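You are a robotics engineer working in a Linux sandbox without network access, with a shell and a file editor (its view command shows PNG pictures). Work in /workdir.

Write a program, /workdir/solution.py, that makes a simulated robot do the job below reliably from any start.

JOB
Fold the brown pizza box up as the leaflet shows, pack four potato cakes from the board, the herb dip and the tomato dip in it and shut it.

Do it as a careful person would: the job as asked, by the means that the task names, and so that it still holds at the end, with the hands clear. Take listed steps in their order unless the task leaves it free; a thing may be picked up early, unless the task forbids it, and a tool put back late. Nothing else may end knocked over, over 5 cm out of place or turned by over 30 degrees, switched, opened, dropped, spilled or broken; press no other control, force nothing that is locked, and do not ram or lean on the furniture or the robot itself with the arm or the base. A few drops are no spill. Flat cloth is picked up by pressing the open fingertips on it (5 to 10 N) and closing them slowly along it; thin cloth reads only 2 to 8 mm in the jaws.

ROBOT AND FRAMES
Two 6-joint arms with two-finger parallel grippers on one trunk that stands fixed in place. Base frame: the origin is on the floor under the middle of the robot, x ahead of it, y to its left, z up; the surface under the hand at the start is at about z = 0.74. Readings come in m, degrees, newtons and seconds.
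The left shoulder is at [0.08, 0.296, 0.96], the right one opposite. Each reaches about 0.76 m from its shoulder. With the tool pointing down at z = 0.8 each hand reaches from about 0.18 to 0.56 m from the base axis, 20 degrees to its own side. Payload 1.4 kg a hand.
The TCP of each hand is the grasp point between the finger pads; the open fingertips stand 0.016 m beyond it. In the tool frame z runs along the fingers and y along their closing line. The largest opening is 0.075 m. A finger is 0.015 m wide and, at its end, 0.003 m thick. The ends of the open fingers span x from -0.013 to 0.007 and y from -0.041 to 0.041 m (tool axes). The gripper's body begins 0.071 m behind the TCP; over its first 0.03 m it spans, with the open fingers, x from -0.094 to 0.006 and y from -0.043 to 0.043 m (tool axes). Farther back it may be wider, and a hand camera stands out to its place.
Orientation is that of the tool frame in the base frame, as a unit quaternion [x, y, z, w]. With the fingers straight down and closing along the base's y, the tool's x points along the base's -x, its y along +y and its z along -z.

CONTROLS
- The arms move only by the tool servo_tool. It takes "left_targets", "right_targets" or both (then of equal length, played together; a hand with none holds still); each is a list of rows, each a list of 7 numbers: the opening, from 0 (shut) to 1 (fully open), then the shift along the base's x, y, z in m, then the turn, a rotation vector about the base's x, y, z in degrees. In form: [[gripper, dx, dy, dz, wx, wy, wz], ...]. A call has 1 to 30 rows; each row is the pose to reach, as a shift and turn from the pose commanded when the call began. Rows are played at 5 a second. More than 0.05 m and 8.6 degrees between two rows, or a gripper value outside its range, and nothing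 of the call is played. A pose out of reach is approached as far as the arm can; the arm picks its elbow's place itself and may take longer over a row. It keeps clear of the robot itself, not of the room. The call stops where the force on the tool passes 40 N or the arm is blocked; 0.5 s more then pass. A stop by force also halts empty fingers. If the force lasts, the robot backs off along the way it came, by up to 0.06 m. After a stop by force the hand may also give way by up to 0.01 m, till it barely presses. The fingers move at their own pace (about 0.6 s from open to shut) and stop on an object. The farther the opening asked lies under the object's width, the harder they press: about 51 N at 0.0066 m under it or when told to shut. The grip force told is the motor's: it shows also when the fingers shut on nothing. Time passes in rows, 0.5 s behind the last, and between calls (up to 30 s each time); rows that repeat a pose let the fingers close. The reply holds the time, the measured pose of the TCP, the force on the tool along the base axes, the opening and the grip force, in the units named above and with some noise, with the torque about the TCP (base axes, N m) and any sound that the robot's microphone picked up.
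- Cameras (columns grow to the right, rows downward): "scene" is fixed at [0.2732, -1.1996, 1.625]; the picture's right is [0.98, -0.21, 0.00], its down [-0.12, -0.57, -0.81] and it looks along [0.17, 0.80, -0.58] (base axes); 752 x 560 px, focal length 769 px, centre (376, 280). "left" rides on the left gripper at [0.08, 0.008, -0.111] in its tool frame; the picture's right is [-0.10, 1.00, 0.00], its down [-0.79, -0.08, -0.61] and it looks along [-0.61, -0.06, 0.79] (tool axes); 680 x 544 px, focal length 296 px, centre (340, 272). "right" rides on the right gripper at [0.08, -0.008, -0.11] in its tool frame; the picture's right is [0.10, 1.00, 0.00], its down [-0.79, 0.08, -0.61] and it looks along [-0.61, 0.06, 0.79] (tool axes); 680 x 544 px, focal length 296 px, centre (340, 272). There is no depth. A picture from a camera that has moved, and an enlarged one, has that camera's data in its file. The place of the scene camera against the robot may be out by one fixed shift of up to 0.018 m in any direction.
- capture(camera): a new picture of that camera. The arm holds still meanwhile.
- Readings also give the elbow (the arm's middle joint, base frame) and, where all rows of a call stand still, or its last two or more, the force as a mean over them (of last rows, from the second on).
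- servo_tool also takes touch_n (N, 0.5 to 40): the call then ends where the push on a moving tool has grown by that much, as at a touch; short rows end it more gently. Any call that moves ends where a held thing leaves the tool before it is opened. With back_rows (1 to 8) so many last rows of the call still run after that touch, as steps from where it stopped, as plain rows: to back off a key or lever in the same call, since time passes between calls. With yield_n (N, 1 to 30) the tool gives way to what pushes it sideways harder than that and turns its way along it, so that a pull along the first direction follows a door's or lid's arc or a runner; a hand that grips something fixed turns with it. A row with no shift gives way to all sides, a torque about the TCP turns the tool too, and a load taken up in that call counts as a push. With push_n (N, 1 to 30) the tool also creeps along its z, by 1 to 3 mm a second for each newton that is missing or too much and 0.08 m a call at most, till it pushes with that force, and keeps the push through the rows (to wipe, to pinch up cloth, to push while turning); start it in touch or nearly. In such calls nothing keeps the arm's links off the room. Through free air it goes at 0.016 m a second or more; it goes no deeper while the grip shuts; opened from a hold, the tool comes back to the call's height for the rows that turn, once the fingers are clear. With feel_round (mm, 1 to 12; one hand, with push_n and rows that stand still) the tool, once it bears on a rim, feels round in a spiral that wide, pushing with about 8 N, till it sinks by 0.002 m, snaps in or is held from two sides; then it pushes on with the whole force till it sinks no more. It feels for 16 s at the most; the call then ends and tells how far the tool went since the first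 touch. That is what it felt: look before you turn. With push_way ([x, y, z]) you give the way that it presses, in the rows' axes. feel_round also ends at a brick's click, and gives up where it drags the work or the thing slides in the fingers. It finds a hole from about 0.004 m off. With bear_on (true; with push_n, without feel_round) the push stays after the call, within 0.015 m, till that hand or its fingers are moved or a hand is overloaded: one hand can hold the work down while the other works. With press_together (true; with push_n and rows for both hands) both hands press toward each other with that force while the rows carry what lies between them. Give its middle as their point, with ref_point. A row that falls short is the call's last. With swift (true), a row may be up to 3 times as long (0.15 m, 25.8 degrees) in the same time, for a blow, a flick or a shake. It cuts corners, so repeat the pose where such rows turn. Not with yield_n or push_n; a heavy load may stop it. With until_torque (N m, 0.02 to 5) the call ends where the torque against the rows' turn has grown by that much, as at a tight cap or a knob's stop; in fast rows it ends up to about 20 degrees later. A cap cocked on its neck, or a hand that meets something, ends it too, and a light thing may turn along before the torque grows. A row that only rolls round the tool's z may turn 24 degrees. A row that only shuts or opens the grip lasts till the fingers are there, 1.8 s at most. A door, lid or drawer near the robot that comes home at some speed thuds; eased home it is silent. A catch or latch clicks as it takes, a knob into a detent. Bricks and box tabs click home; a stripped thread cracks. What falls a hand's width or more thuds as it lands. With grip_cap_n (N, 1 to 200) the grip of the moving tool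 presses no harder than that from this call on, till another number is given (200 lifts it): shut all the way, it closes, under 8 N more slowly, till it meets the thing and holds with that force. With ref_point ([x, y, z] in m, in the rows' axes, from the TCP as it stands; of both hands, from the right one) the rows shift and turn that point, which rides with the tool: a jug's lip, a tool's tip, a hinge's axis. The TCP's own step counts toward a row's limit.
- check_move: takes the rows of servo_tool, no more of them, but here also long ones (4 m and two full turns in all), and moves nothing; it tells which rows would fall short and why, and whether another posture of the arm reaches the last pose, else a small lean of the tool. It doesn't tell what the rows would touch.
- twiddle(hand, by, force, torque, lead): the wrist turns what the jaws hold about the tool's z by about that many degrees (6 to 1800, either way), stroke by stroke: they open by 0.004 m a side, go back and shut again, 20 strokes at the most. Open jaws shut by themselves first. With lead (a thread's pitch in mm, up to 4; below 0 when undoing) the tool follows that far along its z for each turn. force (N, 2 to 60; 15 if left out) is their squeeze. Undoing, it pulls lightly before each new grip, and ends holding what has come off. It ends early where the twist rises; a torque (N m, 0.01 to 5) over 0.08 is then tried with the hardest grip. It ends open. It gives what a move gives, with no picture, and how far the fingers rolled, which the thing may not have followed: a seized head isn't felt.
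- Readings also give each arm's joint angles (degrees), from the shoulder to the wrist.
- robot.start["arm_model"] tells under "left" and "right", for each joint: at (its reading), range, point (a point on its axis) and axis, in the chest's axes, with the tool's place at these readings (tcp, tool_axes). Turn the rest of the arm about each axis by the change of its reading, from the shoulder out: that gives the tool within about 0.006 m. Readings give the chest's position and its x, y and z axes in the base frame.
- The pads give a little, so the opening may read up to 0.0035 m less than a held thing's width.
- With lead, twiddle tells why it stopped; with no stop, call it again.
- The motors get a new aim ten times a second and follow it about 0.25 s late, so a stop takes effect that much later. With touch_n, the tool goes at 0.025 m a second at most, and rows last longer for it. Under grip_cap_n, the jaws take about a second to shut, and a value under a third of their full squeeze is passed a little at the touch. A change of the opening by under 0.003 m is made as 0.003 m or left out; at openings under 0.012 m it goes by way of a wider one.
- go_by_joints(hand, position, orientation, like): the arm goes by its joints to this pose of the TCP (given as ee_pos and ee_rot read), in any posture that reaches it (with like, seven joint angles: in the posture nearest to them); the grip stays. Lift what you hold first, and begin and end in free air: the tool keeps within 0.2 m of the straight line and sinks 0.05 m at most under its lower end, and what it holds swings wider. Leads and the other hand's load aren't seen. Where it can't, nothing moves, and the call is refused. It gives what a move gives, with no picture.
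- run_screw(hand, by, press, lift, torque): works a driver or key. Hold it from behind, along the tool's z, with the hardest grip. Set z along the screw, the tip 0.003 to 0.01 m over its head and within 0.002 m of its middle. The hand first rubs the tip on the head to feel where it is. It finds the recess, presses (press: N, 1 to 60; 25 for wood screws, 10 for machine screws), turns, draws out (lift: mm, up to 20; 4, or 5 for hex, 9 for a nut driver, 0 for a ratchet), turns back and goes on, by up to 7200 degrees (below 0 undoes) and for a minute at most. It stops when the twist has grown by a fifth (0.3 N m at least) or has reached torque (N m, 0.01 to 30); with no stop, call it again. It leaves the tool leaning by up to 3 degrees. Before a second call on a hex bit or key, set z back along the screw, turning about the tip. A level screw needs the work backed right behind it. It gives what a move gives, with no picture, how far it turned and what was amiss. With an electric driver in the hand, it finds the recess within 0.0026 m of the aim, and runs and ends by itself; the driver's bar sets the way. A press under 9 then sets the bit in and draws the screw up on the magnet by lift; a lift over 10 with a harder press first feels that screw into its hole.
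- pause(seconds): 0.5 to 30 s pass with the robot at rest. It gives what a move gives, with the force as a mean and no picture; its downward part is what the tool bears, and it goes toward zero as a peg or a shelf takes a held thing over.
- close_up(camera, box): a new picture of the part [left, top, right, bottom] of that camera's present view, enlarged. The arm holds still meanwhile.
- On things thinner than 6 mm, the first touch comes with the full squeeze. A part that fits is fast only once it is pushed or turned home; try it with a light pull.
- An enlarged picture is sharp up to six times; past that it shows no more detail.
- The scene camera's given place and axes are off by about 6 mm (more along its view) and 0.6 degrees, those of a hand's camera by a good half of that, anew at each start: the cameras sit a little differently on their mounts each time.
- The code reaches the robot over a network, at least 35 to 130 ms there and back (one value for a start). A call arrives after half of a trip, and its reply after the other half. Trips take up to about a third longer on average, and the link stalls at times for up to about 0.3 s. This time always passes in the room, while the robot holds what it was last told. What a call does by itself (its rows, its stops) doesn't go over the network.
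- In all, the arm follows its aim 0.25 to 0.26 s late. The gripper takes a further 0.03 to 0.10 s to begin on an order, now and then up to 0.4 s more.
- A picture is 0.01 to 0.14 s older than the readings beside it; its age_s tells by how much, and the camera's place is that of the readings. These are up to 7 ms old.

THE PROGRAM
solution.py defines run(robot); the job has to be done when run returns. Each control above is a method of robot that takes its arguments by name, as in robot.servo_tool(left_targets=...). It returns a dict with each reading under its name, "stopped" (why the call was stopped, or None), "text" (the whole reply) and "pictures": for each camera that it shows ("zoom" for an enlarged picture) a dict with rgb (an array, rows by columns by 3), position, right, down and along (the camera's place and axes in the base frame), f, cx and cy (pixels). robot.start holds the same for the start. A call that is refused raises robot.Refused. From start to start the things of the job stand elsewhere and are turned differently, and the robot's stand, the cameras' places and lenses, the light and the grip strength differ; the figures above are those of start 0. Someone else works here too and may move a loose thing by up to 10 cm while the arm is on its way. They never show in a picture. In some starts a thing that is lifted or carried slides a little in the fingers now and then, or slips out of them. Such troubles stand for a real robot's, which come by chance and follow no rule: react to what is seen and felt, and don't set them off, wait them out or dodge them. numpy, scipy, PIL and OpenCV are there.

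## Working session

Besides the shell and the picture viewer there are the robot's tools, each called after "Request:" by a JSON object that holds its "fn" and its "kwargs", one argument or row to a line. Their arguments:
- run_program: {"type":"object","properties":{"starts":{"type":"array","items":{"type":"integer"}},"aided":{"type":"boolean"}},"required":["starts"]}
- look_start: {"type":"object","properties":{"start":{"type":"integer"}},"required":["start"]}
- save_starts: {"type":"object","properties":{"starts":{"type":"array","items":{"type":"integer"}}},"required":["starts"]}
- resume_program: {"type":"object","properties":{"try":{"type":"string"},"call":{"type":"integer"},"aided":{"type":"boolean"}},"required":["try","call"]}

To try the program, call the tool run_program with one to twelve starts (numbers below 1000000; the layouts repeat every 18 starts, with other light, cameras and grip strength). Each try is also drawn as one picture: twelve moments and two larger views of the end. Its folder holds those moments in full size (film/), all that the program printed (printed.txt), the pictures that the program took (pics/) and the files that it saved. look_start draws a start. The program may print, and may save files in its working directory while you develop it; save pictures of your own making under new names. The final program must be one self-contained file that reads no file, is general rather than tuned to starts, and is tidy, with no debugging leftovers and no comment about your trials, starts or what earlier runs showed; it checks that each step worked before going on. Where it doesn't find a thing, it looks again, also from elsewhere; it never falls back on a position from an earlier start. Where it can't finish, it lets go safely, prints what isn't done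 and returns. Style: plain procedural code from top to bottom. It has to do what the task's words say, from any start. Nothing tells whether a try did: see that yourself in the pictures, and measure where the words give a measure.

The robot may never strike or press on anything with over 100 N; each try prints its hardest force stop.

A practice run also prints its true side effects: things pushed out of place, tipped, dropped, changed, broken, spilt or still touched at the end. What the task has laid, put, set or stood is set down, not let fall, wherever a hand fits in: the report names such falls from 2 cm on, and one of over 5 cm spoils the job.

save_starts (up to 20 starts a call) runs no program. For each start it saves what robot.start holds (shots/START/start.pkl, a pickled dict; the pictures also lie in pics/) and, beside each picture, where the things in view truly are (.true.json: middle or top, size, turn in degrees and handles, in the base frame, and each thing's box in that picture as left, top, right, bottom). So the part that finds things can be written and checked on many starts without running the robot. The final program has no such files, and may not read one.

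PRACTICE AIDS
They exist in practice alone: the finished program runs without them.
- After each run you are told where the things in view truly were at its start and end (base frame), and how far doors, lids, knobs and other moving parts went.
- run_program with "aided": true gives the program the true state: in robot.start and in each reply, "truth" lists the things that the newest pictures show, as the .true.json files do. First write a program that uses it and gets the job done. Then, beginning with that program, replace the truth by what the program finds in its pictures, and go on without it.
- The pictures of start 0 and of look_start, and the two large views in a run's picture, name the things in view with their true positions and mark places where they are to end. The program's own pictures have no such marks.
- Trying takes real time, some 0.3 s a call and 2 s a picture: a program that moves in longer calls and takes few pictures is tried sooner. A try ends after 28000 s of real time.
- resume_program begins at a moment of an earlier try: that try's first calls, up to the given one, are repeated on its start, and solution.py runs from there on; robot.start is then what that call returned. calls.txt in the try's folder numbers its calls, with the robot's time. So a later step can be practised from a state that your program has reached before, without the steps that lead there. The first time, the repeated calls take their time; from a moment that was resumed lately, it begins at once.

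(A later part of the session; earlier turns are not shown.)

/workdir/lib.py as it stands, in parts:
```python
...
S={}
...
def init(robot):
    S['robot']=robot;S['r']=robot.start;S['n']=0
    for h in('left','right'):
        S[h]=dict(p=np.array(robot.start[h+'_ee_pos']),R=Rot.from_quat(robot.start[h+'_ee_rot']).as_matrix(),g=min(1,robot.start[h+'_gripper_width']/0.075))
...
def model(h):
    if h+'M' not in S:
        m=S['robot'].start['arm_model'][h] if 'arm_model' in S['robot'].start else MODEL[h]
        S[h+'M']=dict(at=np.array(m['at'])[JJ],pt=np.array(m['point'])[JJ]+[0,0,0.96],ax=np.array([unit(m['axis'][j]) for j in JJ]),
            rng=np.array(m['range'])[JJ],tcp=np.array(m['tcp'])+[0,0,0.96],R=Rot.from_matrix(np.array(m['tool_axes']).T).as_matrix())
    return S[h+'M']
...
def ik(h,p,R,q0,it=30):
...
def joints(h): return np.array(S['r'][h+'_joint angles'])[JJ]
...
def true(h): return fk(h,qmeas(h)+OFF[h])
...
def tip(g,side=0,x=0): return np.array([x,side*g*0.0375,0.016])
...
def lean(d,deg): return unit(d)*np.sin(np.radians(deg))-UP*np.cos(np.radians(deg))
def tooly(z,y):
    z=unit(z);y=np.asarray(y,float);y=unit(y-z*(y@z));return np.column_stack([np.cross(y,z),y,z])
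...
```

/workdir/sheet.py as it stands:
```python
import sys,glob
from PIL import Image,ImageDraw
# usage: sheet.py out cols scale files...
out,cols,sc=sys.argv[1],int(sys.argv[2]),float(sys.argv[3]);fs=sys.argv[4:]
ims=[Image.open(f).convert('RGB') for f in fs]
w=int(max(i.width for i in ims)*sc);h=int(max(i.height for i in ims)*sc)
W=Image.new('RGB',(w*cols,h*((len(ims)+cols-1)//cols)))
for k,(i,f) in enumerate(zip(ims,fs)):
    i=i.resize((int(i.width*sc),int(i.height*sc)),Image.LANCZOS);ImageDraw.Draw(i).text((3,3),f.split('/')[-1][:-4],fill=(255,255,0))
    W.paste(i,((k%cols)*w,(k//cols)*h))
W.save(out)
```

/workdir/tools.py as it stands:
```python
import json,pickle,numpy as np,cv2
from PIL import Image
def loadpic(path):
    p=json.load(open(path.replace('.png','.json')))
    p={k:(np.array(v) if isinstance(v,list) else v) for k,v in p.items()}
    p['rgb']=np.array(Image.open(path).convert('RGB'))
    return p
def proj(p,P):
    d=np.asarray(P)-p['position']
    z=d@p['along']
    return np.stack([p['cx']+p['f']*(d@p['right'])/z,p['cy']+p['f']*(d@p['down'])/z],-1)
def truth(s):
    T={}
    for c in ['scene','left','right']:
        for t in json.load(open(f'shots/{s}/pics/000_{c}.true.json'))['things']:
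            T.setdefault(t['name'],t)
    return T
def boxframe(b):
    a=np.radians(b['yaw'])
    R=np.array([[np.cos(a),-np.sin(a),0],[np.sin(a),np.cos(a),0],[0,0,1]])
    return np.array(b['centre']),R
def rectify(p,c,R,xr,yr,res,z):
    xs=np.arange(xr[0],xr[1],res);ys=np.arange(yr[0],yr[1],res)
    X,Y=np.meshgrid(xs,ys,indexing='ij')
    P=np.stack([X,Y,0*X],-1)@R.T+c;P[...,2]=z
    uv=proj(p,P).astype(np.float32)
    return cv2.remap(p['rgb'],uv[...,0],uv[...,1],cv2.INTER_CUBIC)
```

View /workdir/runs/013_start3/film.png

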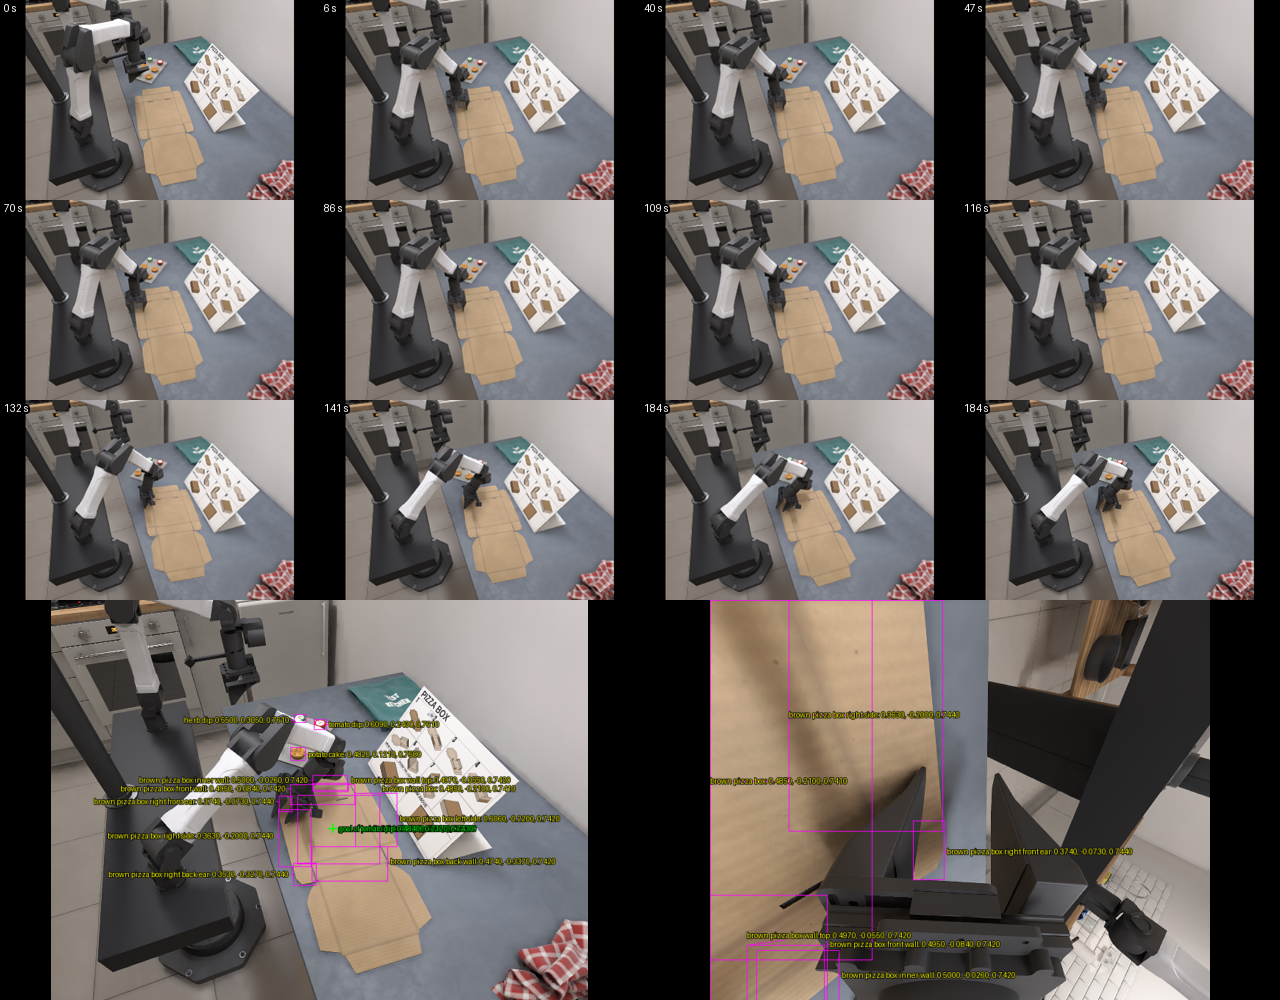

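```bash
cd /workdir; python3 sheet.py v/s.png 3 0.6 runs/003_start7/pics/00[1-8]_zoom.png runs/003_start7/pics/010_right.png; python3 - <<'E'
import json,glob
seen={}
for f in glob.glob('shots/*/pics/*.true.json'):
    for t in json.load(open(f))['things']:
        seen.setdefault(t['name'],t)
for k,t in seen.items(): print(k,{a:b for a,b in t.items() if a in('handles','shut_open','size','moves')})
E
```

```text
brown pizza box {'size': [0.193, 0.203, 0.003]}
potato cake {'size': [0.05, 0.05, 0.021]}
brown pizza box inside {'size': [0.166, 0.166]}
herb dip {'size': [0.046, 0.046, 0.026]}
tomato dip {'size': [0.046, 0.046, 0.026]}
brown pizza box right front ear {'handles': [[0.367, -0.026, 0.741]], 'moves': 'turns', 'shut_open': [90.0, 0.0]}
brown pizza box right side {'moves': 'turns', 'shut_open': [90.0, 0.0]}
brown pizza box front wall {'moves': 'turns', 'shut_open': [90.0, 0.0]}
brown pizza box wall top {'moves': 'turns', 'shut_open': [90.0, 0.0]}
board {'size': [0.17, 0.27, 0.008]}
brown pizza box inner wall {'handles': [[0.492, 0.005, 0.741]], 'moves': 'turns', 'shut_open': [90.0, 0.0]}
brown pizza box right back ear {'handles': [[0.316, -0.32, 0.741]], 'moves': 'turns', 'shut_open': [90.0, 0.0]}
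brown pizza box back wall {'moves': 'turns', 'shut_open': [90.0, 0.0]}
brown pizza box left front ear {'handles': [[0.55, 0.031, 0.741]], 'moves': 'turns', 'shut_open': [90.0, 0.0]}
brown pizza box right lid wing {'handles': [[0.306, -0.369, 0.741]], 'moves': 'turns', 'shut_open': [90.0, 0.0]}
brown pizza box left side {'moves': 'turns', 'shut_open': [90.0, 0.0]}
```

View /workdir/v/s.png

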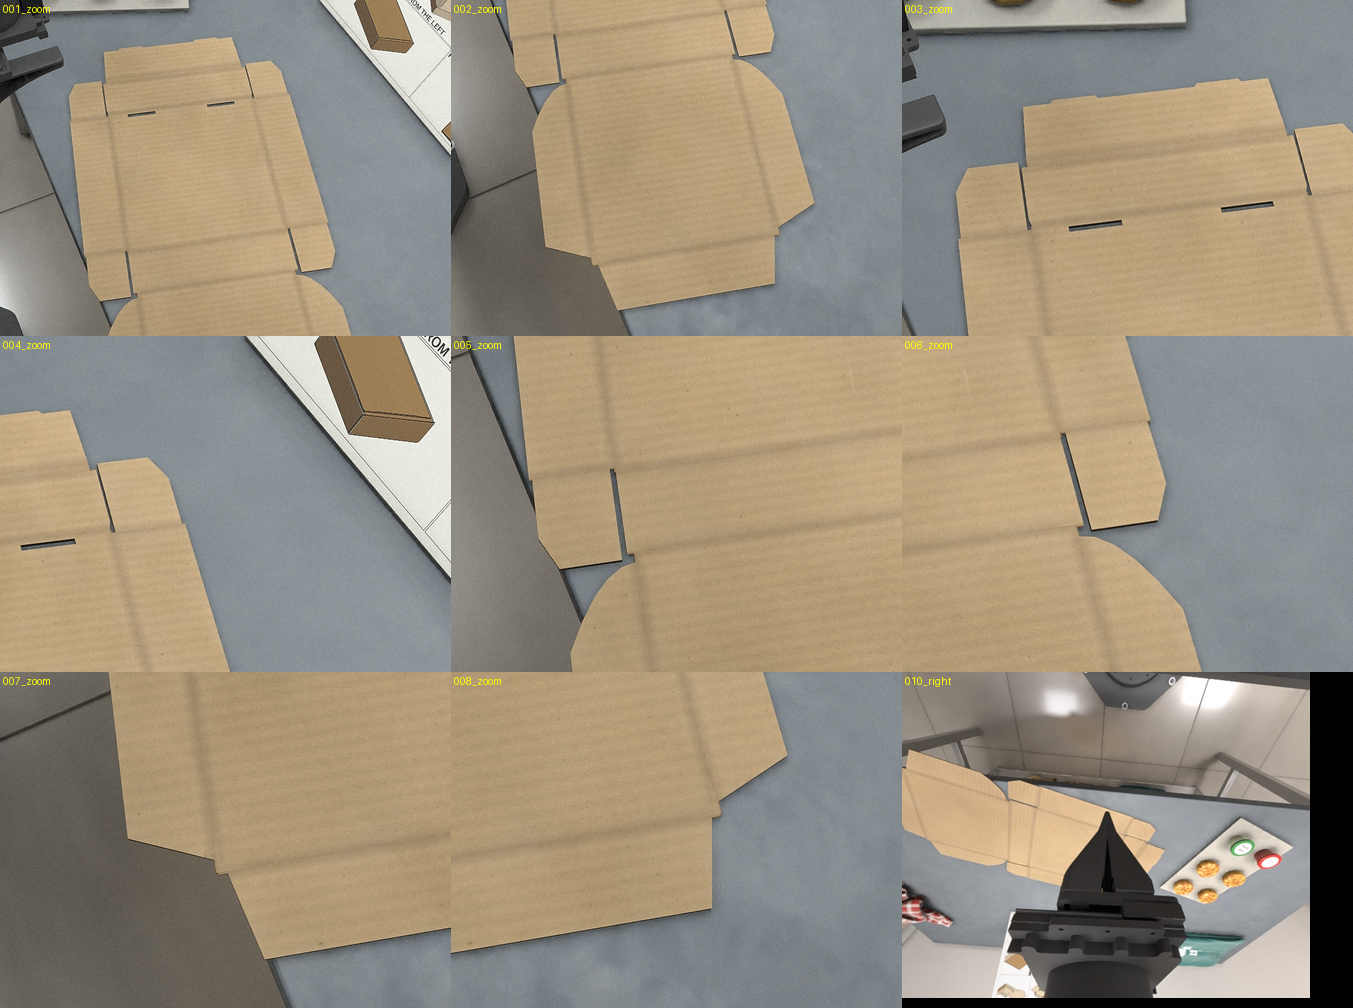

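```bash
cd /workdir; cat > a6.py <<'E'
from tools import *
ims=[]
for s in range(18):
    p=loadpic(f'shots/{s}/pics/000_scene.png')
    im=rectify(p,np.zeros(3),np.eye(3),(0.0,0.95),(-0.8,0.5),0.004,0.74)[::-1,::-1].copy()
    H,W=im.shape[:2]
    f=lambda x,y:(int((0.5-y)/0.004),int((0.95-x)/0.004))
    for y in(.3,-.3): cv2.circle(im,f(.06,y),int(.48/.004),(255,255,0),1)
    for x in (.2,.3,.4,.5,.6,.7): cv2.line(im,f(x,.5),f(x,.47),(255,0,0),1)
    cv2.line(im,f(0,0),f(.95,0),(255,0,0),1)
    cv2.putText(im,str(s),(3,15),0,.5,(255,255,0),2)
    ims.append(im)
ims+=[ims[0]*0]*2
Image.fromarray(np.vstack([np.hstack(ims[i:i+5]) for i in range(0,20,5)])).save('v/s.png')
E
python3 a6.py
```

```text
(no output)
```

View /workdir/v/s.png

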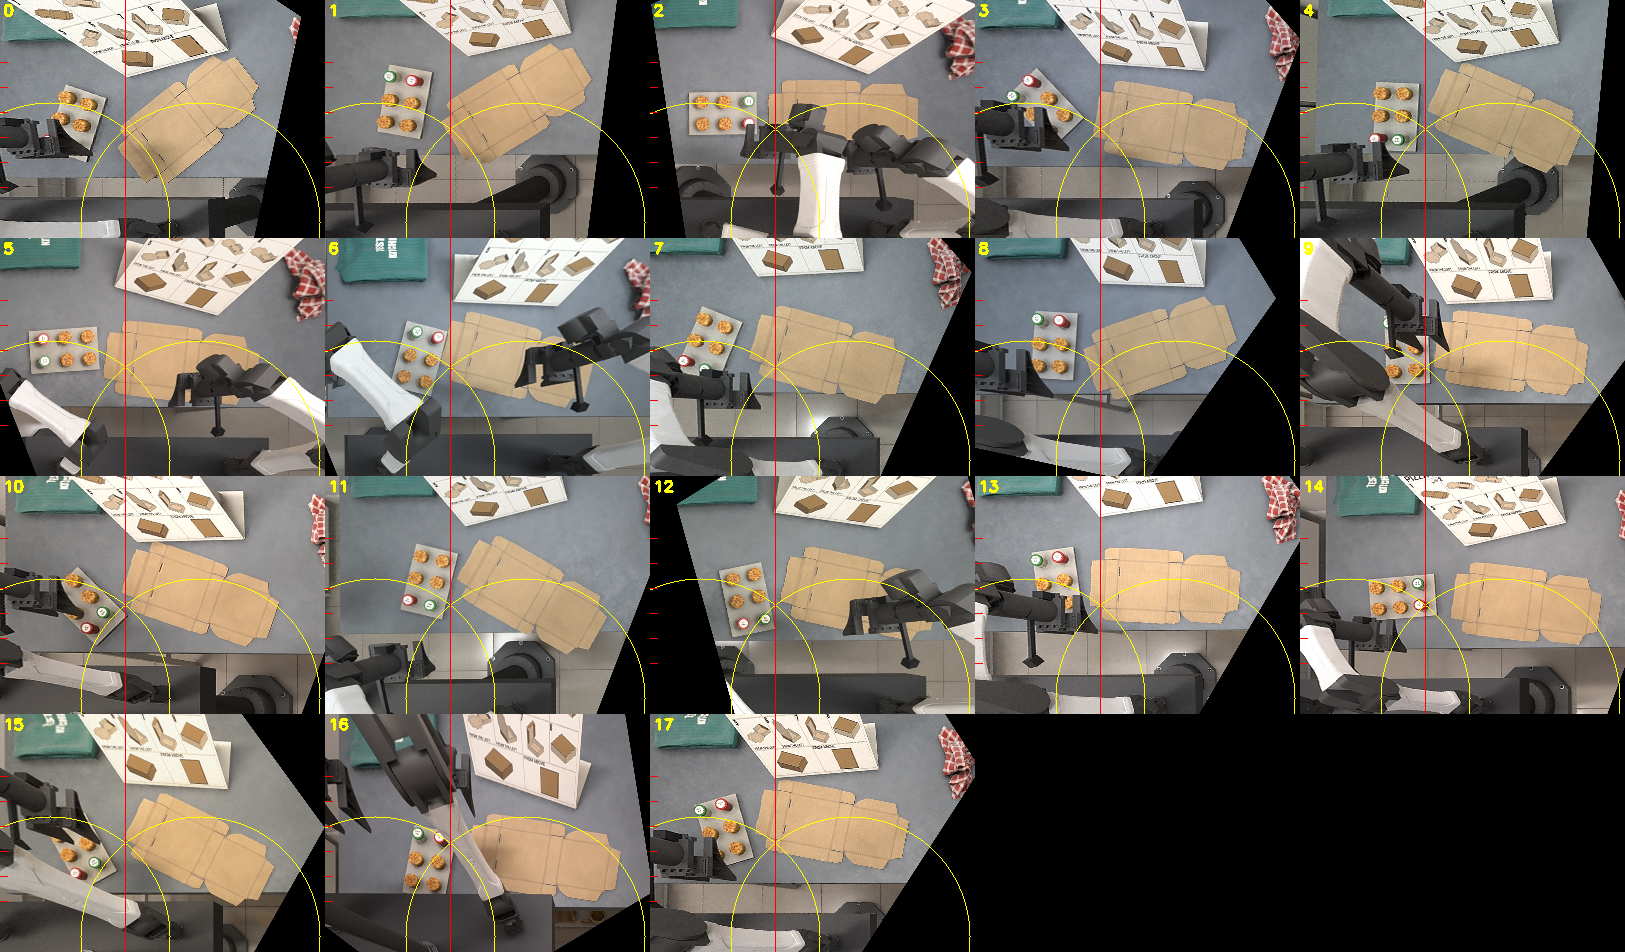

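```bash
cd /workdir; cat > off.py <<'E'
import pickle,lib
from lib import *
class Fake: pass
def load(s):
    r=Fake();r.start=pickle.load(open(f'shots/{s}/start.pkl','rb'));S.clear();init(r);return r
E
cat > a7.py <<'E'
from off import *
r=load(3)
m=model('right');print(m['rng']);print(m['pt']);print(m['ax']);print(m['at'],m['tcp'])
for z in(0.74,0.79,0.9):
  for t in(-50,-40,-30,-20,-10,-5,0,5,10,15,20,30,45,60,75,90):
    R=tooly(lean([1,0,0],t),[0,1,0]);ok=[];q=joints('right')
    for rr in np.arange(0.1,0.8,0.005):
        p=np.array([.06+rr,-.3,z])-R@tip(0)
        q2,e=ik('right',p,R,[0,60,50,20,0,0],80)
        if e<3e-4: ok.append((rr,q2))
    print(z,t,(round(ok[0][0],3),ok[0][1].round(0),round(ok[-1][0],3),ok[-1][1].round(0)) if ok else None)
E
python3 a7.py
```

```text
[[-148.  173.]
 [ -88.  118.]
 [   2.  175.]
 [ -88.   88.]
 [   2.  178.]
 [-118.  118.]]
[[ 0.06   -0.3     0.9191]
 [ 0.0765 -0.2887  0.96  ]
 [ 0.1542 -0.2357  1.2067]
 [ 0.3625 -0.0938  1.2159]
 [ 0.3955 -0.0713  1.1421]
 [ 0.3628 -0.0931  1.1066]]
[[ 0.      0.      1.    ]
 [-0.5632  0.8263  0.    ]
 [-0.5632  0.8263  0.    ]
 [-0.5632  0.8263  0.    ]
 [-0.8263 -0.5632 -0.0058]
 [-0.0021  0.0133 -0.9999]]
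[34.28 20.87 80.79 78.   89.3  33.48] [ 0.3186 -0.0919  0.9757]
0.74 -50 (np.float64(0.1), array([ -0.,  56., 118.,  56.,  90.,  -0.]), np.float64(0.245), array([-0., 74., 69., 87., 90., -0.]))
0.74 -40 (np.float64(0.1), array([ -0.,  46., 127.,  47.,  90.,  -0.]), np.float64(0.295), array([-0., 74., 59., 87., 90., -0.]))
0.74 -30 (np.float64(0.1), array([ -0.,  36., 137.,  38.,  90.,  -0.]), np.float64(0.35), array([-0., 77., 45., 88., 90., -0.]))
0.74 -20 (np.float64(0.1), array([ -0.,  25., 146.,  29.,  90.,  -0.]), np.float64(0.4), array([-0., 80., 33., 87., 90., -0.]))
0.74 -10 (np.float64(0.1), array([ -0.,  15., 155.,  20.,  90.,  -0.]), np.float64(0.445), array([-0., 81., 26., 83., 90., -0.]))
0.74 -5 (np.float64(0.1), array([ -0.,   9., 160.,  16.,  90.,  -0.]), np.float64(0.465), array([-0., 79., 28., 77., 90., -0.]))
0.74 0 (np.float64(0.1), array([ -0.,   3., 165.,  12.,  90.,  -0.]), np.float64(0.49), array([-0., 82., 21., 77., 90., -0.]))
0.74 5 (np.float64(0.1), array([ -0.,  -3., 170.,   8.,  90.,  -0.]), np.float64(0.51), array([-0., 79., 27., 69., 90., -0.]))
0.74 10 (np.float64(0.1), array([ -0., -10., 174.,   5.,  90.,  -0.]), np.float64(0.535), array([-0., 82., 21., 67., 90., -0.]))
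0.74 15 (np.float64(0.12), array([ -0., -10., 175.,  -0.,  90.,  -0.]), np.float64(0.555), array([-0., 79., 27., 59., 90., -0.]))
0.74 20 (np.float64(0.145), array([ -0.,  -7., 175.,  -7.,  90.,  -0.]), np.float64(0.58), array([-0., 82., 22., 56., 90., -0.]))
0.74 30 (np.float64(0.195), array([ -0.,   2., 174., -26.,  90.,  -0.]), np.float64(0.625), array([-0., 84., 20., 46., 90., -0.]))
0.74 45 (np.float64(0.255), array([ -0.,  22., 175., -62.,  90.,  -0.]), np.float64(0.685), array([-0., 87., 22., 26., 90.,  0.]))
0.74 60 (np.float64(0.345), array([ -0.,  43., 163., -87.,  90.,  -0.]), np.float64(0.73), array([-0., 90., 27.,  3., 90.,  0.]))
0.74 75 (np.float64(0.485), array([ -0.,  58., 135., -88.,  90.,   0.]), np.float64(0.76), array([ -0., 101.,  18., -13.,  90.,   0.]))
0.74 90 (np.float64(0.605), array([ -0.,  76., 101., -87.,  90.,   0.]), np.float64(0.76), array([ -0., 106.,  22., -38.,  90.,   0.]))
0.79 -50 (np.float64(0.1), array([ -0.,  46., 121.,  64.,  90.,  -0.]), np.float64(0.23), array([-0., 64., 78., 88., 90., -0.]))
0.79 -40 (np.float64(0.1), array([ -0.,  35., 129.,  56.,  90.,  -0.]), np.float64(0.28), array([-0., 64., 69., 88., 90., -0.]))
0.79 -30 (np.float64(0.1), array([ -0.,  24., 136.,  49.,  90.,  -0.]), np.float64(0.33), array([-0., 64., 59., 87., 90., -0.]))
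0.79 -20 (np.float64(0.1), array([ -0.,  13., 144.,  43.,  90.,  -0.]), np.float64(0.385), array([-0., 68., 45., 87., 90., -0.]))
0.79 -10 (np.float64(0.1), array([ -0.,   0., 152.,  38.,  90.,  -0.]), np.float64(0.435), array([-0., 72., 34., 84., 90., -0.]))
0.79 -5 (np.float64(0.1), array([ -0.,  -6., 156.,  35.,  90.,  -0.]), np.float64(0.46), array([-0., 74., 27., 83., 90., -0.]))
0.79 0 (np.float64(0.1), array([ -0., -14., 160.,  34.,  90.,  -0.]), np.float64(0.485), array([-0., 79., 16., 85., 90., -0.]))
0.79 5 (np.float64(0.1), array([ -0., -21., 164.,  33.,  90.,  -0.]), np.float64(0.505), array([-0., 75., 24., 76., 90., -0.]))
0.79 10 (np.float64(0.1), array([ -0., -30., 167.,  33.,  90.,  -0.]), np.float64(0.53), array([-0., 80., 14., 76., 90., -0.]))
0.79 15 (np.float64(0.1), array([ -0., -40., 170.,  34.,  90.,  -0.]), np.float64(0.55), array([-0., 75., 25., 66., 90., -0.]))
0.79 20 (np.float64(0.1), array([ -0., -51., 173.,  38.,  90.,  -0.]), np.float64(0.575), array([-0., 78., 18., 63., 90., -0.]))
0.79 30 (np.float64(0.155), array([ -0., -41., 175.,  17.,  90.,  -0.]), np.float64(0.62), array([-0., 78., 21., 51., 90., -0.]))
0.79 45 (np.float64(0.245), array([ -0., -12., 175., -28.,  90.,  -0.]), np.float64(0.685), array([-0., 85., 14., 36., 90.,  0.]))
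0.79 60 (np.float64(0.305), array([ -0.,  20., 175., -75.,  90.,  -0.]), np.float64(0.735), array([-0., 87., 22., 12., 90.,  0.]))
0.79 75 (np.float64(0.445), array([ -0.,  44., 149., -87.,  90.,   0.]), np.float64(0.765), array([ -0.,  90.,  28., -13.,  90.,   0.]))
0.79 90 (np.float64(0.585), array([ -0.,  64., 113., -87.,  90.,   0.]), np.float64(0.775), array([ -0.,  99.,  23., -33.,  90.,   0.]))
0.9 -50 (np.float64(0.1), array([ -0.,  26., 119.,  85.,  90.,  -0.]), np.float64(0.125), array([ -0.,  30., 112.,  88.,  90.,  -0.]))
0.9 -40 (np.float64(0.1), array([ -0.,  16., 123.,  81.,  90.,  -0.]), np.float64(0.175), array([ -0.,  30., 102.,  88.,  90.,  -0.]))
0.9 -30 (np.float64(0.1), array([ -0.,   6., 127.,  77.,  90.,  -0.]), np.float64(0.24), array([-0., 34., 88., 88., 90., -0.]))
0.9 -20 (np.float64(0.1), array([ -0.,  -5., 132.,  74.,  90.,  -0.]), np.float64(0.31), array([-0., 40., 72., 88., 90., -0.]))
0.9 -10 (np.float64(0.1), array([ -0., -17., 136.,  71.,  90.,  -0.]), np.float64(0.38), array([-0., 48., 54., 88., 90., -0.]))
0.9 -5 (np.float64(0.1), array([ -0., -22., 138.,  69.,  90.,  -0.]), np.float64(0.41), array([-0., 51., 47., 87., 90., -0.]))
0.9 0 (np.float64(0.1), array([ -0., -28., 140.,  68.,  90.,  -0.]), np.float64(0.44), array([-0., 55., 39., 86., 90., -0.]))
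0.9 5 (np.float64(0.1), array([ -0., -35., 143.,  67.,  90.,  -0.]), np.float64(0.47), array([-0., 60., 29., 86., 90., -0.]))
0.9 10 (np.float64(0.1), array([ -0., -41., 145.,  66.,  90.,  -0.]), np.float64(0.495), array([-0., 62., 24., 84., 90., -0.]))
0.9 15 (np.float64(0.1), array([ -0., -48., 147.,  66.,  90.,  -0.]), np.float64(0.52), array([-0., 66., 17., 82., 90., -0.]))
0.9 20 (np.float64(0.1), array([ -0., -55., 149.,  66.,  90.,  -0.]), np.float64(0.54), array([-0., 61., 28., 72., 90., -0.]))
0.9 30 (np.float64(0.1), array([ -0., -69., 152.,  67.,  90.,  -0.]), np.float64(0.59), array([-0., 64., 25., 62., 90., -0.]))
0.9 45 (np.float64(0.115), array([ -0., -88., 157.,  65.,  90.,  -0.]), np.float64(0.66), array([-0., 66., 27., 42., 90.,  0.]))
0.9 60 (np.float64(0.19), array([ -0., -87., 169.,  38.,  90.,  -0.]), np.float64(0.725), array([-0., 77., 17., 26., 90.,  0.]))
0.9 75 (np.float64(0.33), array([ -0., -16., 174., -53.,  90.,  -0.]), np.float64(0.77), array([-0., 83., 16.,  5., 90.,  0.]))
0.9 90 (np.float64(0.48), array([ -0.,  31., 147., -88.,  90.,   0.]), np.float64(0.79), array([ -0.,  87.,  25., -21.,  90.,   0.]))
```

```bash
cd /workdir; mkdir -p old; cp lib.py old/lib1.py; mv e[1-7].py a[1-7].py old/; cat > core.py <<'E'
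import numpy as np
import cv2
from types import SimpleNamespace as Bag
from scipy.spatial.transform import Rotation as Rot

HANDS = ('left', 'right')
UP = np.array([0, 0, 1.])
USED = [0, 1, 3, 4, 5, 6]
FRICTION = np.array([.35, 1.2, .9, .75, .75, .75])
STIFFNESS = np.radians([80, 80, 80, 10, 10, 10])
W = Bag()


class Failed(Exception):
    pass


def unit(v):
    v = np.asarray(v, float)
    return v / np.linalg.norm(v)


def rot(axis, deg):
    x, y, z = unit(axis)
    K = np.array([[0, -z, y], [z, 0, -x], [-y, x, 0]])
    return np.eye(3) + np.sin(np.radians(deg)) * K + (1 - np.cos(np.radians(deg))) * K @ K


def rotvec(R):
    return Rot.from_matrix(R).as_rotvec()


def lean(towards, deg):
    return unit(towards) * np.sin(np.radians(deg)) - UP * np.cos(np.radians(deg))


def tool(z, y):
    z = unit(z)
    y = unit(y - z * (y @ z))
    return np.column_stack([np.cross(y, z), y, z])


def tip(opening=0, finger=0, back=0):
    return np.array([0, finger * opening * .0375, .016 - back])


def forward(h, q):
    a = W.arm[h]
    R, t, axes, points = np.eye(3), np.zeros(3), [], []
    for axis, point, angle in zip(a.axes, a.points, q - a.zero):
        axes.append(R @ axis)
        points.append(R @ point + t)
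        Q = rot(axis, angle)
        t, R = t + R @ (point - Q @ point), R @ Q
    return R @ a.tcp + t, R @ a.tool, np.array(axes), np.array(points)


def inverse(h, p, R, q, steps=40):
    limits = W.arm[h].limits
    for _ in range(steps):
        p0, R0, axes, points = forward(h, q)
        e = np.r_[p - p0, .2 * rotvec(R @ R0.T)]
        if np.abs(e).max() < 2e-5:
            break
        J = np.vstack([np.cross(axes, p0 - points).T, .2 * axes.T])
        dq = np.degrees(np.linalg.solve(J.T @ J + 1e-5 * np.eye(6), J.T @ e))
        q = np.clip(q + dq * min(1, 25 / np.abs(dq).max()), limits[:, 0], limits[:, 1])
    return q, np.linalg.norm(e)


def read_pose(h):
    return np.array(W.reply[h + '_ee_pos']), Rot.from_quat(W.reply[h + '_ee_rot']).as_matrix()


def read_joints(h):
    return inverse(h, *read_pose(h), np.array(W.reply[h + '_joint angles'])[USED])[0]


def true_pose(h):
    return forward(h, read_joints(h) + W.arm[h].offset)[:2]


def width(h):
    return W.reply[h + '_gripper_width']


def force(h):
    return np.array(W.reply[h + '_wrist_force'])


def adopt(h):
    a = W.arm[h]
    a.q, a.slip, a.push = read_joints(h), np.zeros(6), np.zeros(3)
    a.sent = read_pose(h)
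    a.p, a.R = true_pose(h)


def set_up(robot):
    W.robot, W.reply, W.arm = robot, robot.start, {}
    for h in HANDS:
        m = robot.start['arm_model'][h]
        chest = np.array([0, 0, .96])
        W.arm[h] = Bag(zero=np.array(m['at'])[USED], points=np.array(m['point'])[USED] + chest,
                       axes=np.array([unit(m['axis'][j]) for j in USED]), limits=np.array(m['range'])[USED],
                       tcp=np.array(m['tcp']) + chest, tool=Rot.from_matrix(np.array(m['tool_axes']).T).as_matrix(),
                       offset=np.zeros(6), g=min(1, width(h) / .075))
        adopt(h)


def way(at=None, R=None, g=None, push=None, ref=None, n=1, step=.025, turn=5):
    return Bag(at=at, R=R, g=g, push=push, ref=tip() if ref is None else ref, n=n, step=step, turn=turn)


def between(p0, R0, p1, R1, n):
    w = rotvec(R1 @ R0.T)
    return [(p0 + (p1 - p0) * k / n, Rot.from_rotvec(w * k / n).as_matrix() @ R0) for k in range(1, n + 1)]


def row_count(p0, R0, p1, R1, step, turn):
    return int(np.ceil(max(np.linalg.norm(p1 - p0) / step, np.degrees(np.linalg.norm(rotvec(R1 @ R0.T))) / turn, 1e-9)))


def plan(h, ways):
    a = W.arm[h]
    p, R, g, push, q, rows = a.p, a.R, a.g, a.push, a.q + a.offset, []
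    for w in ways:
        start = p + R @ w.ref
        goal, R1 = start if w.at is None else np.asarray(w.at, float), R if w.R is None else w.R
        push1 = push if w.push is None else np.asarray(w.push, float)
        g = g if w.g is None else w.g
        n = max(w.n, row_count(start, R, goal, R1, w.step, w.turn))
        for k, (point, Rk) in enumerate(between(start, R, goal, R1, n), 1):
            p = point - Rk @ w.ref
            q, miss = inverse(h, p, Rk, q)
            rows.append(Bag(p=p, R=Rk, q=q - a.offset, g=g, push=push + (push1 - push) * k / n, point=point, miss=miss))
        R, push = R1, push1
    return rows


def command(h, row):
    a = W.arm[h]
    a.slip = np.clip(a.slip + (row.q - a.q) / .08, -1, 1)
    a.q, a.p, a.R, a.g, a.push = row.q, row.p, row.R, row.g, row.push
    p, R, axes, points = forward(h, row.q)
    load = np.cross(row.point - points, row.push)
    weight = np.cross(p + R @ [-.04, 0, -.09] - points, -UP)
    sag = np.array([0, 0, 0, -5.7, -6.9, 0]) * (axes * weight).sum(1) - [0, .1, .1, 0, 0, 0]
    a.cmd = np.clip(row.q + a.slip * FRICTION + sag + (axes * load).sum(1) / STIFFNESS, a.limits[:, 0] + .2, a.limits[:, 1] - .2)
    return forward(h, a.cmd)[:2]


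def play(plans, **options):
    n = max(map(len, plans.values()))
    last, rows = {h: W.arm[h].sent for h in plans}, {h: [] for h in plans}
    for k in range(n):
        goals = {h: command(h, v[min(k, len(v) - 1)]) for h, v in plans.items()}
        parts = max(row_count(*last[h], *goals[h], .048, 8.3) for h in plans)
        for h in plans:
            rows[h] += [(*pose, W.arm[h].g) for pose in between(*last[h], *goals[h], parts)]
        last = goals
    for i in range(0, max(map(len, rows.values())), 30):
        targets = {h + '_targets': [[float(g), *map(float, p - W.arm[h].sent[0]), *map(float, np.degrees(rotvec(R @ W.arm[h].sent[1].T)))]
                                    for p, R, g in v[i:i + 30]] for h, v in rows.items()}
        W.reply = W.robot.servo_tool(**targets, **options)
        for h, v in rows.items():
            W.arm[h].sent = v[i:i + 30][-1][:2]
        trace()
        if W.reply['stopped'] or 'out of reach' in W.reply['text']:
            for h in plans:
                adopt(h)
            return False
    return True


def go(left=None, right=None, **options):
    plans = {h: plan(h, w if isinstance(w, list) else [w]) for h, w in zip(HANDS, (left, right)) if w is not None}
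    for h, v in plans.items():
        worst = max(v, key=lambda r: r.miss)
        if worst.miss > .002:
            print('IK short', h, round(worst.miss, 4), worst.q.round(0))
    return play(plans, **options)


def move(h, *ways, **options):
    return go(**{h: list(ways)}, **options)
E
cat > dev.py <<'E'
np.set_printoptions(precision=3,suppress=True,linewidth=200)
TR={}
def trace():
    r=W.reply;note(r)
    extra=[l for l in r['text'].split('\n') if not any(k in l.split(':')[0] for k in('clock','_ee_','_force','mean force','_torque','_width','_joint angles','_elbow','joints allow','chest','stops so far'))]
    if extra: print('EXTRA',[e[:220] for e in extra])
def note(r):
    for t in r.get('truth') or []: TR[t['name'].replace('brown pizza box ','')]=t
def angles():
    note(W.reply);b=TR['brown pizza box']
    return f"{[round(x*1000) for x in b['centre']]} {b['yaw']%360:.0f} t{b['tilt']:.0f} "+' '.join(f"{''.join(w[0] for w in t['name'].split()[3:])}={t['now']:.0f}" for t in sorted(W.reply.get('truth',[]),key=lambda t:t['name']) if abs(t.get('now',0))>0.6)
def tbox():
    note(W.reply);b=TR['brown pizza box'];return np.array([*b['centre'][:2],0.74]),rot(UP,b['yaw'])
def sproj(p,P):
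    d=np.asarray(P)-p['position'];z=d@p['along']
    return np.stack([p['cx']+p['f']*(d@p['right'])/z,p['cy']+p['f']*(d@p['down'])/z],-1)
def zoom(P,size):
    if not hasattr(W,'scene0'): W.scene0=W.robot.start['pictures']['scene'] if 'scene' in W.robot.start.get('pictures',{}) else W.robot.capture(camera='scene')['pictures']['scene']
    p=W.scene0
    u,v=sproj(p,P);w=size/2*p['f']/((np.asarray(P)-p['position'])@p['along']);hh=w*560/752
    u=np.clip(u,w,752-w);v=np.clip(v,hh,560-hh)
    r=W.robot.close_up(camera='scene',box=[int(u-w),int(v-hh),int(u+w),int(v+hh)])
    note(r);return r
def snap(h): r=W.robot.capture(camera=h);note(r);return r
CAL={3:([-.29,-.27,1.12,-1.48,.53,.62],[-.2,.02,.15,-1.31,-.73,-.38]),0:([-.42,.21,.03,1.19,1.13,1.71],[.84,-.31,.59,-1.23,.13,-3.47])}
def usecal(s):
    for h,o in zip(HANDS,CAL[s]): W.arm[h].offset=np.array(o);W.arm[h].p,W.arm[h].R=forward(h,W.arm[h].q+o)[:2]
def rp(t,h):
    g=width(h)/.075;p,R=true_pose(h);c,B=tbox();f=lambda v:(B.T@(p+R@v-c)*1000).round(0).astype(int)
    print(f"{W.reply['clock']:5.0f} {t:9s}{h[0]}",f(tip(g,-1)),f(tip(g,1)),'z',(B.T@R[:,2]).round(2),'grip',W.reply[h+'_finger_force'],'F',(B.T@force(h)).round(0),angles())
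E
cat > mk.sh <<'E'
#!/bin/bash
cat core.py dev.py "$@" > solution.py
E
cat > e1.py <<'E'
def run(robot):
    set_up(robot);usecal(3);note(robot.start);c,B=tbox();h='right'
    P=lambda x,y,z: c+B@np.array([x,y,z]);X,Y=B[:,0],B[:,1]
    R=tool(-UP,X)
    move(h,way(P(0.03,0.05,0.08),R,1),way(P(0.03,0.05,0.012)),way(P(0.03,0.05,0.003),n=2),way(push=-7*UP,n=3));rp('press',h)
    c2,B2=np.array([.385,-.22,.74]),rot(UP,180)
    move(h,way(c2+B2@[.03,.05,.003],B2@B.T@R,step=.01,turn=2),way(n=3));rp('drag',h)
    move(h,way(push=0*UP,n=2),way(c2+B2@[.03,.05,.04]),way(n=2));rp('up',h)
    for k,a in enumerate((55,55,55)):
        c,B=tbox();X,Y=B[:,0],B[:,1];y=0.05
        R=tool(lean(X,1),X);inn=tip(1,1)
        move(h,way(P(-.09,y,.06),R,1,ref=inn),way(P(-.09,y,.012),ref=inn),way(n=2),way(P(-.09,y,.002),ref=inn,n=2),way(push=-15*UP,n=3));rp('down',h)
        move(h,way(g=0,n=6),grip_cap_n=12);rp('close',h);g=width(h)/.075;inn=tip(g,1)
        for b in range(11,a+1,11):
            move(h,way(None,rot(Y,b)@R,ref=inn,turn=2.5),way(n=1));rp(f'rot{b}',h)
        zoom(P(-.1,y,.02),.2)
        move(h,way(g=1,n=3));rp('open',h)
        move(h,way(push=0*UP,n=2),way(P(-.07,y,.03),ref=tip(1,1)),way(P(-.07,y,.07),R,ref=tip(1,1)));rp('free',h)
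E
./mk.sh e1.py
```

```text
(no output)
```

Request:
{"fn": "run_program", "kwargs": {
  "starts": [3],
  "aided": true
}}

```text
start 3: the program ran to its end; ended at 85 s after 33 calls; force stops 0; side effects: none; picture: runs/014_start3/film.png
truly, at the start (base frame, m): brown pizza box middle [0.457, -0.194, 0.741], turned 170.0 degrees; potato cake middle [0.482, 0.121, 0.758], turned -156.0 degrees; brown pizza box inside top [0.457, -0.195, 0.743], turned 170.0 degrees; potato cake middle [0.421, 0.182, 0.758], turned 134.0 degrees; potato cake middle [0.485, 0.241, 0.758], turned -86.0 degrees; potato cake middle [0.546, 0.181, 0.758], turned -16.0 degrees; herb dip middle [0.55, 0.305, 0.761], turned -46.0 degrees; tomato dip middle [0.609, 0.243, 0.761], turned -46.0 degrees; brown pizza box right front ear middle [0.359, -0.047, 0.741], turned to -0.0 degrees (shut 90.0, open 0.0); brown pizza box right side middle [0.337, -0.173, 0.741], turned to 0.0 degrees (shut 90.0, open 0.0); brown pizza box front wall middle [0.479, -0.068, 0.741], turned to -0.0 degrees (shut 90.0, open 0.0); brown pizza box wall top middle [0.484, -0.04, 0.741], turned to -0.0 degrees (shut 90.0, open 0.0); board middle [0.516, 0.213, 0.744], turned -46.0 degrees; brown pizza box inner wall middle [0.489, -0.012, 0.741], turned to 0.0 degrees (shut 90.0, open 0.0); brown pizza box right back ear middle [0.315, -0.298, 0.741], turned to 0.0 degrees (shut 90.0, open 0.0); brown pizza box back wall middle [0.436, -0.319, 0.741], turned to -0.0 degrees (shut 90.0, open 0.0)
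truly, at the end (base frame, m): brown pizza box middle [0.41, -0.217, 0.741], turned 175.0 degrees; potato cake middle [0.482, 0.121, 0.758], turned -156.0 degrees; brown pizza box inside top [0.409, -0.219, 0.743], turned 175.0 degrees; potato cake middle [0.421, 0.182, 0.758], turned 134.0 degrees; potato cake middle [0.485, 0.241, 0.758], turned -86.0 degrees; potato cake middle [0.546, 0.181, 0.758], turned -16.0 degrees; herb dip middle [0.55, 0.305, 0.761], turned -46.0 degrees; tomato dip middle [0.609, 0.243, 0.761], turned -46.0 degrees; brown pizza box left side middle [0.531, -0.229, 0.745], turned to 8.4 degrees (shut 90.0, open 0.0); brown pizza box left back ear middle [0.519, -0.355, 0.745], turned to 0.1 degrees (shut 90.0, open 0.0); brown pizza box back wall middle [0.397, -0.344, 0.741], turned to 0.0 degrees (shut 90.0, open 0.0); brown pizza box left front ear middle [0.543, -0.102, 0.745], turned to -0.0 degrees (shut 90.0, open 0.0); brown pizza box left lid wing middle [0.497, -0.48, 0.742], turned to 0.1 degrees (shut 90.0, open 0.0); brown pizza box front wall middle [0.422, -0.091, 0.742], turned to 0.0 degrees (shut 90.0, open 0.0); brown pizza box lid middle [0.386, -0.466, 0.741], turned to -0.0 degrees (shut 90.0, open 0.0); brown pizza box wall top middle [0.424, -0.062, 0.742], turned to -0.0 degrees (shut 90.0, open 0.0)
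truly, parts that move: brown pizza box right front ear turns from 90 (shut) to 0 (open) degrees: -0 at the start, -0 to -0 on the way, 0 at the end; brown pizza box right side turns from 90 (shut) to 0 (open) degrees: 0 at the start, 0 to 0.1 on the way, 0.1 at the end; brown pizza box front wall turns from 90 (shut) to 0 (open) degrees: -0 at the start, -0 to 0.3 on the way, 0 at the end; brown pizza box wall top turns from 90 (shut) to 0 (open) degrees: -0 at the start, -0 to -0 on the way, -0 at the end; brown pizza box inner wall turns from 90 (shut) to 0 (open) degrees: 0 at the start, 0 to 0 on the way, 0 at the end; brown pizza box right back ear turns from 90 (shut) to 0 (open) degrees: 0 at the start, 0 to 0.1 on the way, 0.1 at the end; brown pizza box back wall turns from 90 (shut) to 0 (open) degrees: -0 at the start, -0 to 0.1 on the way, 0 at the end; brown pizza box left side turns from 90 (shut) to 0 (open) degrees: 0 at the start, 0 to 22.7 on the way, 8.4 at the end
ls=6
   40 down     r [-160   50   -5] [-85  51  -1] z [ 0.05 -0.01 -1.  ] grip 0.1 F [ 4. -1. 19.] [427, -215, 741] 173 t0 ls=6
   46 close    r [-150   49   -5] [-87  50  -2] z [ 0.05 -0.01 -1.  ] grip 10.7 F [ 3. -1. 20.] [431, -216, 741] 173 t0 ls=6
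   48 rot11    r [-147   46    8] [-87  47   0] z [-0.14 -0.02 -0.99] grip 7.1 F [-6. -2. 16.] [431, -216, 741] 173 t0 ls=20
   50 rot22    r [-139   49   15] [-96  48   0] z [-0.33 -0.01 -0.94] grip 0.1 F [-3. -1. 16.] [427, -216, 741] 174 t0 ls=9
   52 rot33    r [-109   47    6] [-96  47  -1] z [-0.47 -0.02 -0.88] grip 0.1 F [-2. -0. 12.] [430, -216, 741] 173 t0 ls=9
   54 rot44    r [-95  47  -1] [-95  47  -1] z [-0.61 -0.03 -0.79] grip 28.5 F [-2. -0. 10.] [431, -216, 741] 173 t0 ls=9
EXTRA ['stopped in row 6 (right hand): the arm was blocked (hand on something outside); the commanded pose is now the measured one']
   56 rot55    r [-98  48   2] [-98  48   2] z [-0.76 -0.02 -0.65] grip 28.5 F [ 1. -1.  2.] [431, -216, 741] 173 t0 ls=8
   57 open     r [-139   49   65] [-98  48   3] z [-0.83 -0.   -0.55] grip 0.1 F [0. 0. 4.] [431, -216, 741] 174 t0 ls=8
   61 free     r [-153   51   67] [-78  50  67] z [-0.01 -0.01 -1.  ] grip 0.1 F [7. 0. 0.] [423, -216, 741] 174 t0 ls=8
   64 down     r [-157   49   -5] [-82  49  -1] z [ 0.05 -0.01 -1.  ] grip 0.0 F [ 3. -0. 19.] [423, -216, 741] 174 t0 ls=8
   70 close    r [-149   48   -5] [-83  48  -1] z [ 0.05 -0.01 -1.  ] grip 10.5 F [ 3. -0. 19.] [426, -217, 741] 174 t0 ls=8
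   72 rot11    r [-147   45    8] [-86  46  -1] z [-0.14 -0.02 -0.99] grip 7.5 F [-3. -0. 15.] [425, -217, 741] 174 t0 ls=23
   74 rot22    r [-145   45   16] [-98  46   0] z [-0.33 -0.02 -0.95] grip 1.8 F [-4.  0. 12.] [419, -216, 741] 174 t0 ls=22
   76 rot33    r [-119   45   10] [-100   45    0] z [-0.48 -0.02 -0.88] grip 0.0 F [-3. -0. 11.] [421, -217, 741] 174 t0 ls=8
   78 rot44    r [-98  46  -2] [-98  46  -2] z [-0.61 -0.03 -0.79] grip 25.7 F [-1. -0. 12.] [421, -217, 741] 174 t0 ls=8
EXTRA ['stopped in row 6 (right hand): the arm was blocked (hand on something outside); the commanded pose is now the measured one']
   80 rot55    r [-102   45    2] [-102   45    2] z [-0.76 -0.02 -0.65] grip 26.2 F [-0. -0.  1.] [420, -218, 741] 174 t0 ls=8
   81 open     r [-144   45   65] [-103   45    3] z [-0.83 -0.02 -0.56] grip 0.1 F [1. 1. 5.] [420, -217, 741] 174 t0 ls=8
   85 free     r [-153   50   65] [-78  49  67] z [ 0.03 -0.   -1.  ] grip 0.1 F [7. 0. 0.] [410, -217, 741] 175 t0 ls=8
```

```bash
cd /workdir; head -20 runs/014_start3/printed.txt; python3 sheet.py v/s.png 3 0.7 runs/014_start3/pics/*zoom.png runs/014_start3/film/*{02,04,06}*.png; ls runs/014_start3/film
```

```text
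    5 press    r [-4 51  0] [71 52  1] z [ 0.01  0.   -1.  ] grip 0.1 F [ 3. -1.  9.] [457, -194, 741] 170 t0 
    8 drag     r [12 52  4] [87 60  1] z [-0.04 -0.02 -1.  ] grip 0.0 F [-5. -3.  3.] [419, -214, 741] 174 t0 
   10 up       r [17 58 44] [92 66 44] z [-0.01 -0.   -1.  ] grip 0.1 F [ 0. -1. -3.] [418, -214, 741] 174 t0 
   14 down     r [-162   49   -3] [-87  48  -1] z [ 0.03 -0.01 -1.  ] grip 0.1 F [ 0. -1. 17.] [418, -214, 741] 174 t0 
   20 close    r [-149   49   -4] [-87  48  -1] z [ 0.04 -0.01 -1.  ] grip 13.4 F [-3. -1. 18.] [419, -214, 741] 174 t0 
   22 rot11    r [-148   46    9] [-86  46   0] z [-0.15 -0.02 -0.99] grip 10.5 F [-6. -2. 14.] [419, -214, 741] 174 t0 ls=14
   26 rot22    r [-115   48    8] [-89  48   0] z [-0.3  -0.02 -0.95] grip 0.1 F [-0. -0. 11.] [422, -214, 741] 174 t0 ls=6
   27 rot33    r [-88  47   0] [-88  47   0] z [-0.45 -0.02 -0.89] grip 22.6 F [-0. -1. 11.] [427, -215, 741] 173 t0 ls=6
   29 rot44    r [-87  47  -1] [-87  47  -1] z [-0.61 -0.03 -0.79] grip 22.7 F [-0. -1. 14.] [427, -215, 741] 173 t0 ls=6
   31 rot55    r [-84  47  -3] [-84  47  -3] z [-0.74 -0.03 -0.67] grip 23.1 F [-2. -1. 12.] [427, -215, 741] 173 t0 ls=6
EXTRA ['stopped in row 3 (right hand): the arm was blocked (hand on something outside); the commanded pose is now the measured one']
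   33 open     r [-131   45   65] [-90  47   3] z [-0.84 -0.02 -0.55] grip 0.0 F [ 1. -0.  2.] [427, -215, 741] 173 t0 ls=6
   37 free     r [-142   47   64] [-67  49  64] z [-0.   -0.01 -1.  ] grip 0.1 F [6. 0. 0.] [427, -215, 741] 173 t0 ls=6
   40 down     r [-160   50   -5] [-85  51  -1] z [ 0.05 -0.01 -1.  ] grip 0.1 F [ 4. -1. 19.] [427, -215, 741] 173 t0 ls=6
   46 close    r [-150   49   -5] [-87  50  -2] z [ 0.05 -0.01 -1.  ] grip 10.7 F [ 3. -1. 20.] [431, -216, 741] 173 t0 ls=6
   48 rot11    r [-147   46    8] [-87  47   0] z [-0.14 -0.02 -0.99] grip 7.1 F [-6. -2. 16.] [431, -216, 741] 173 t0 ls=20
   50 rot22    r [-139   49   15] [-96  48   0] z [-0.33 -0.01 -0.94] grip 0.1 F [-3. -1. 16.] [427, -216, 741] 174 t0 ls=9
   52 rot33    r [-109   47    6] [-96  47  -1] z [-0.47 -0.02 -0.88] grip 0.1 F [-2. -0. 12.] [430, -216, 741] 173 t0 ls=9
   54 rot44    r [-95  47  -1] [-95  47  -1] z [-0.61 -0.03 -0.79] grip 28.5 F [-2. -0. 10.] [431, -216, 741] 173 t0 ls=9
EXTRA ['stopped in row 6 (right hand): the arm was blocked (hand on something outside); the commanded pose is now the measured one']
00_0s.png
01_5s.png
02_20s.png
03_26s.png
04_31s.png
05_37s.png
06_52s.png
07_57s.png
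08_64s.png
09_70s.png
10_81s.png
11_85s.png
```

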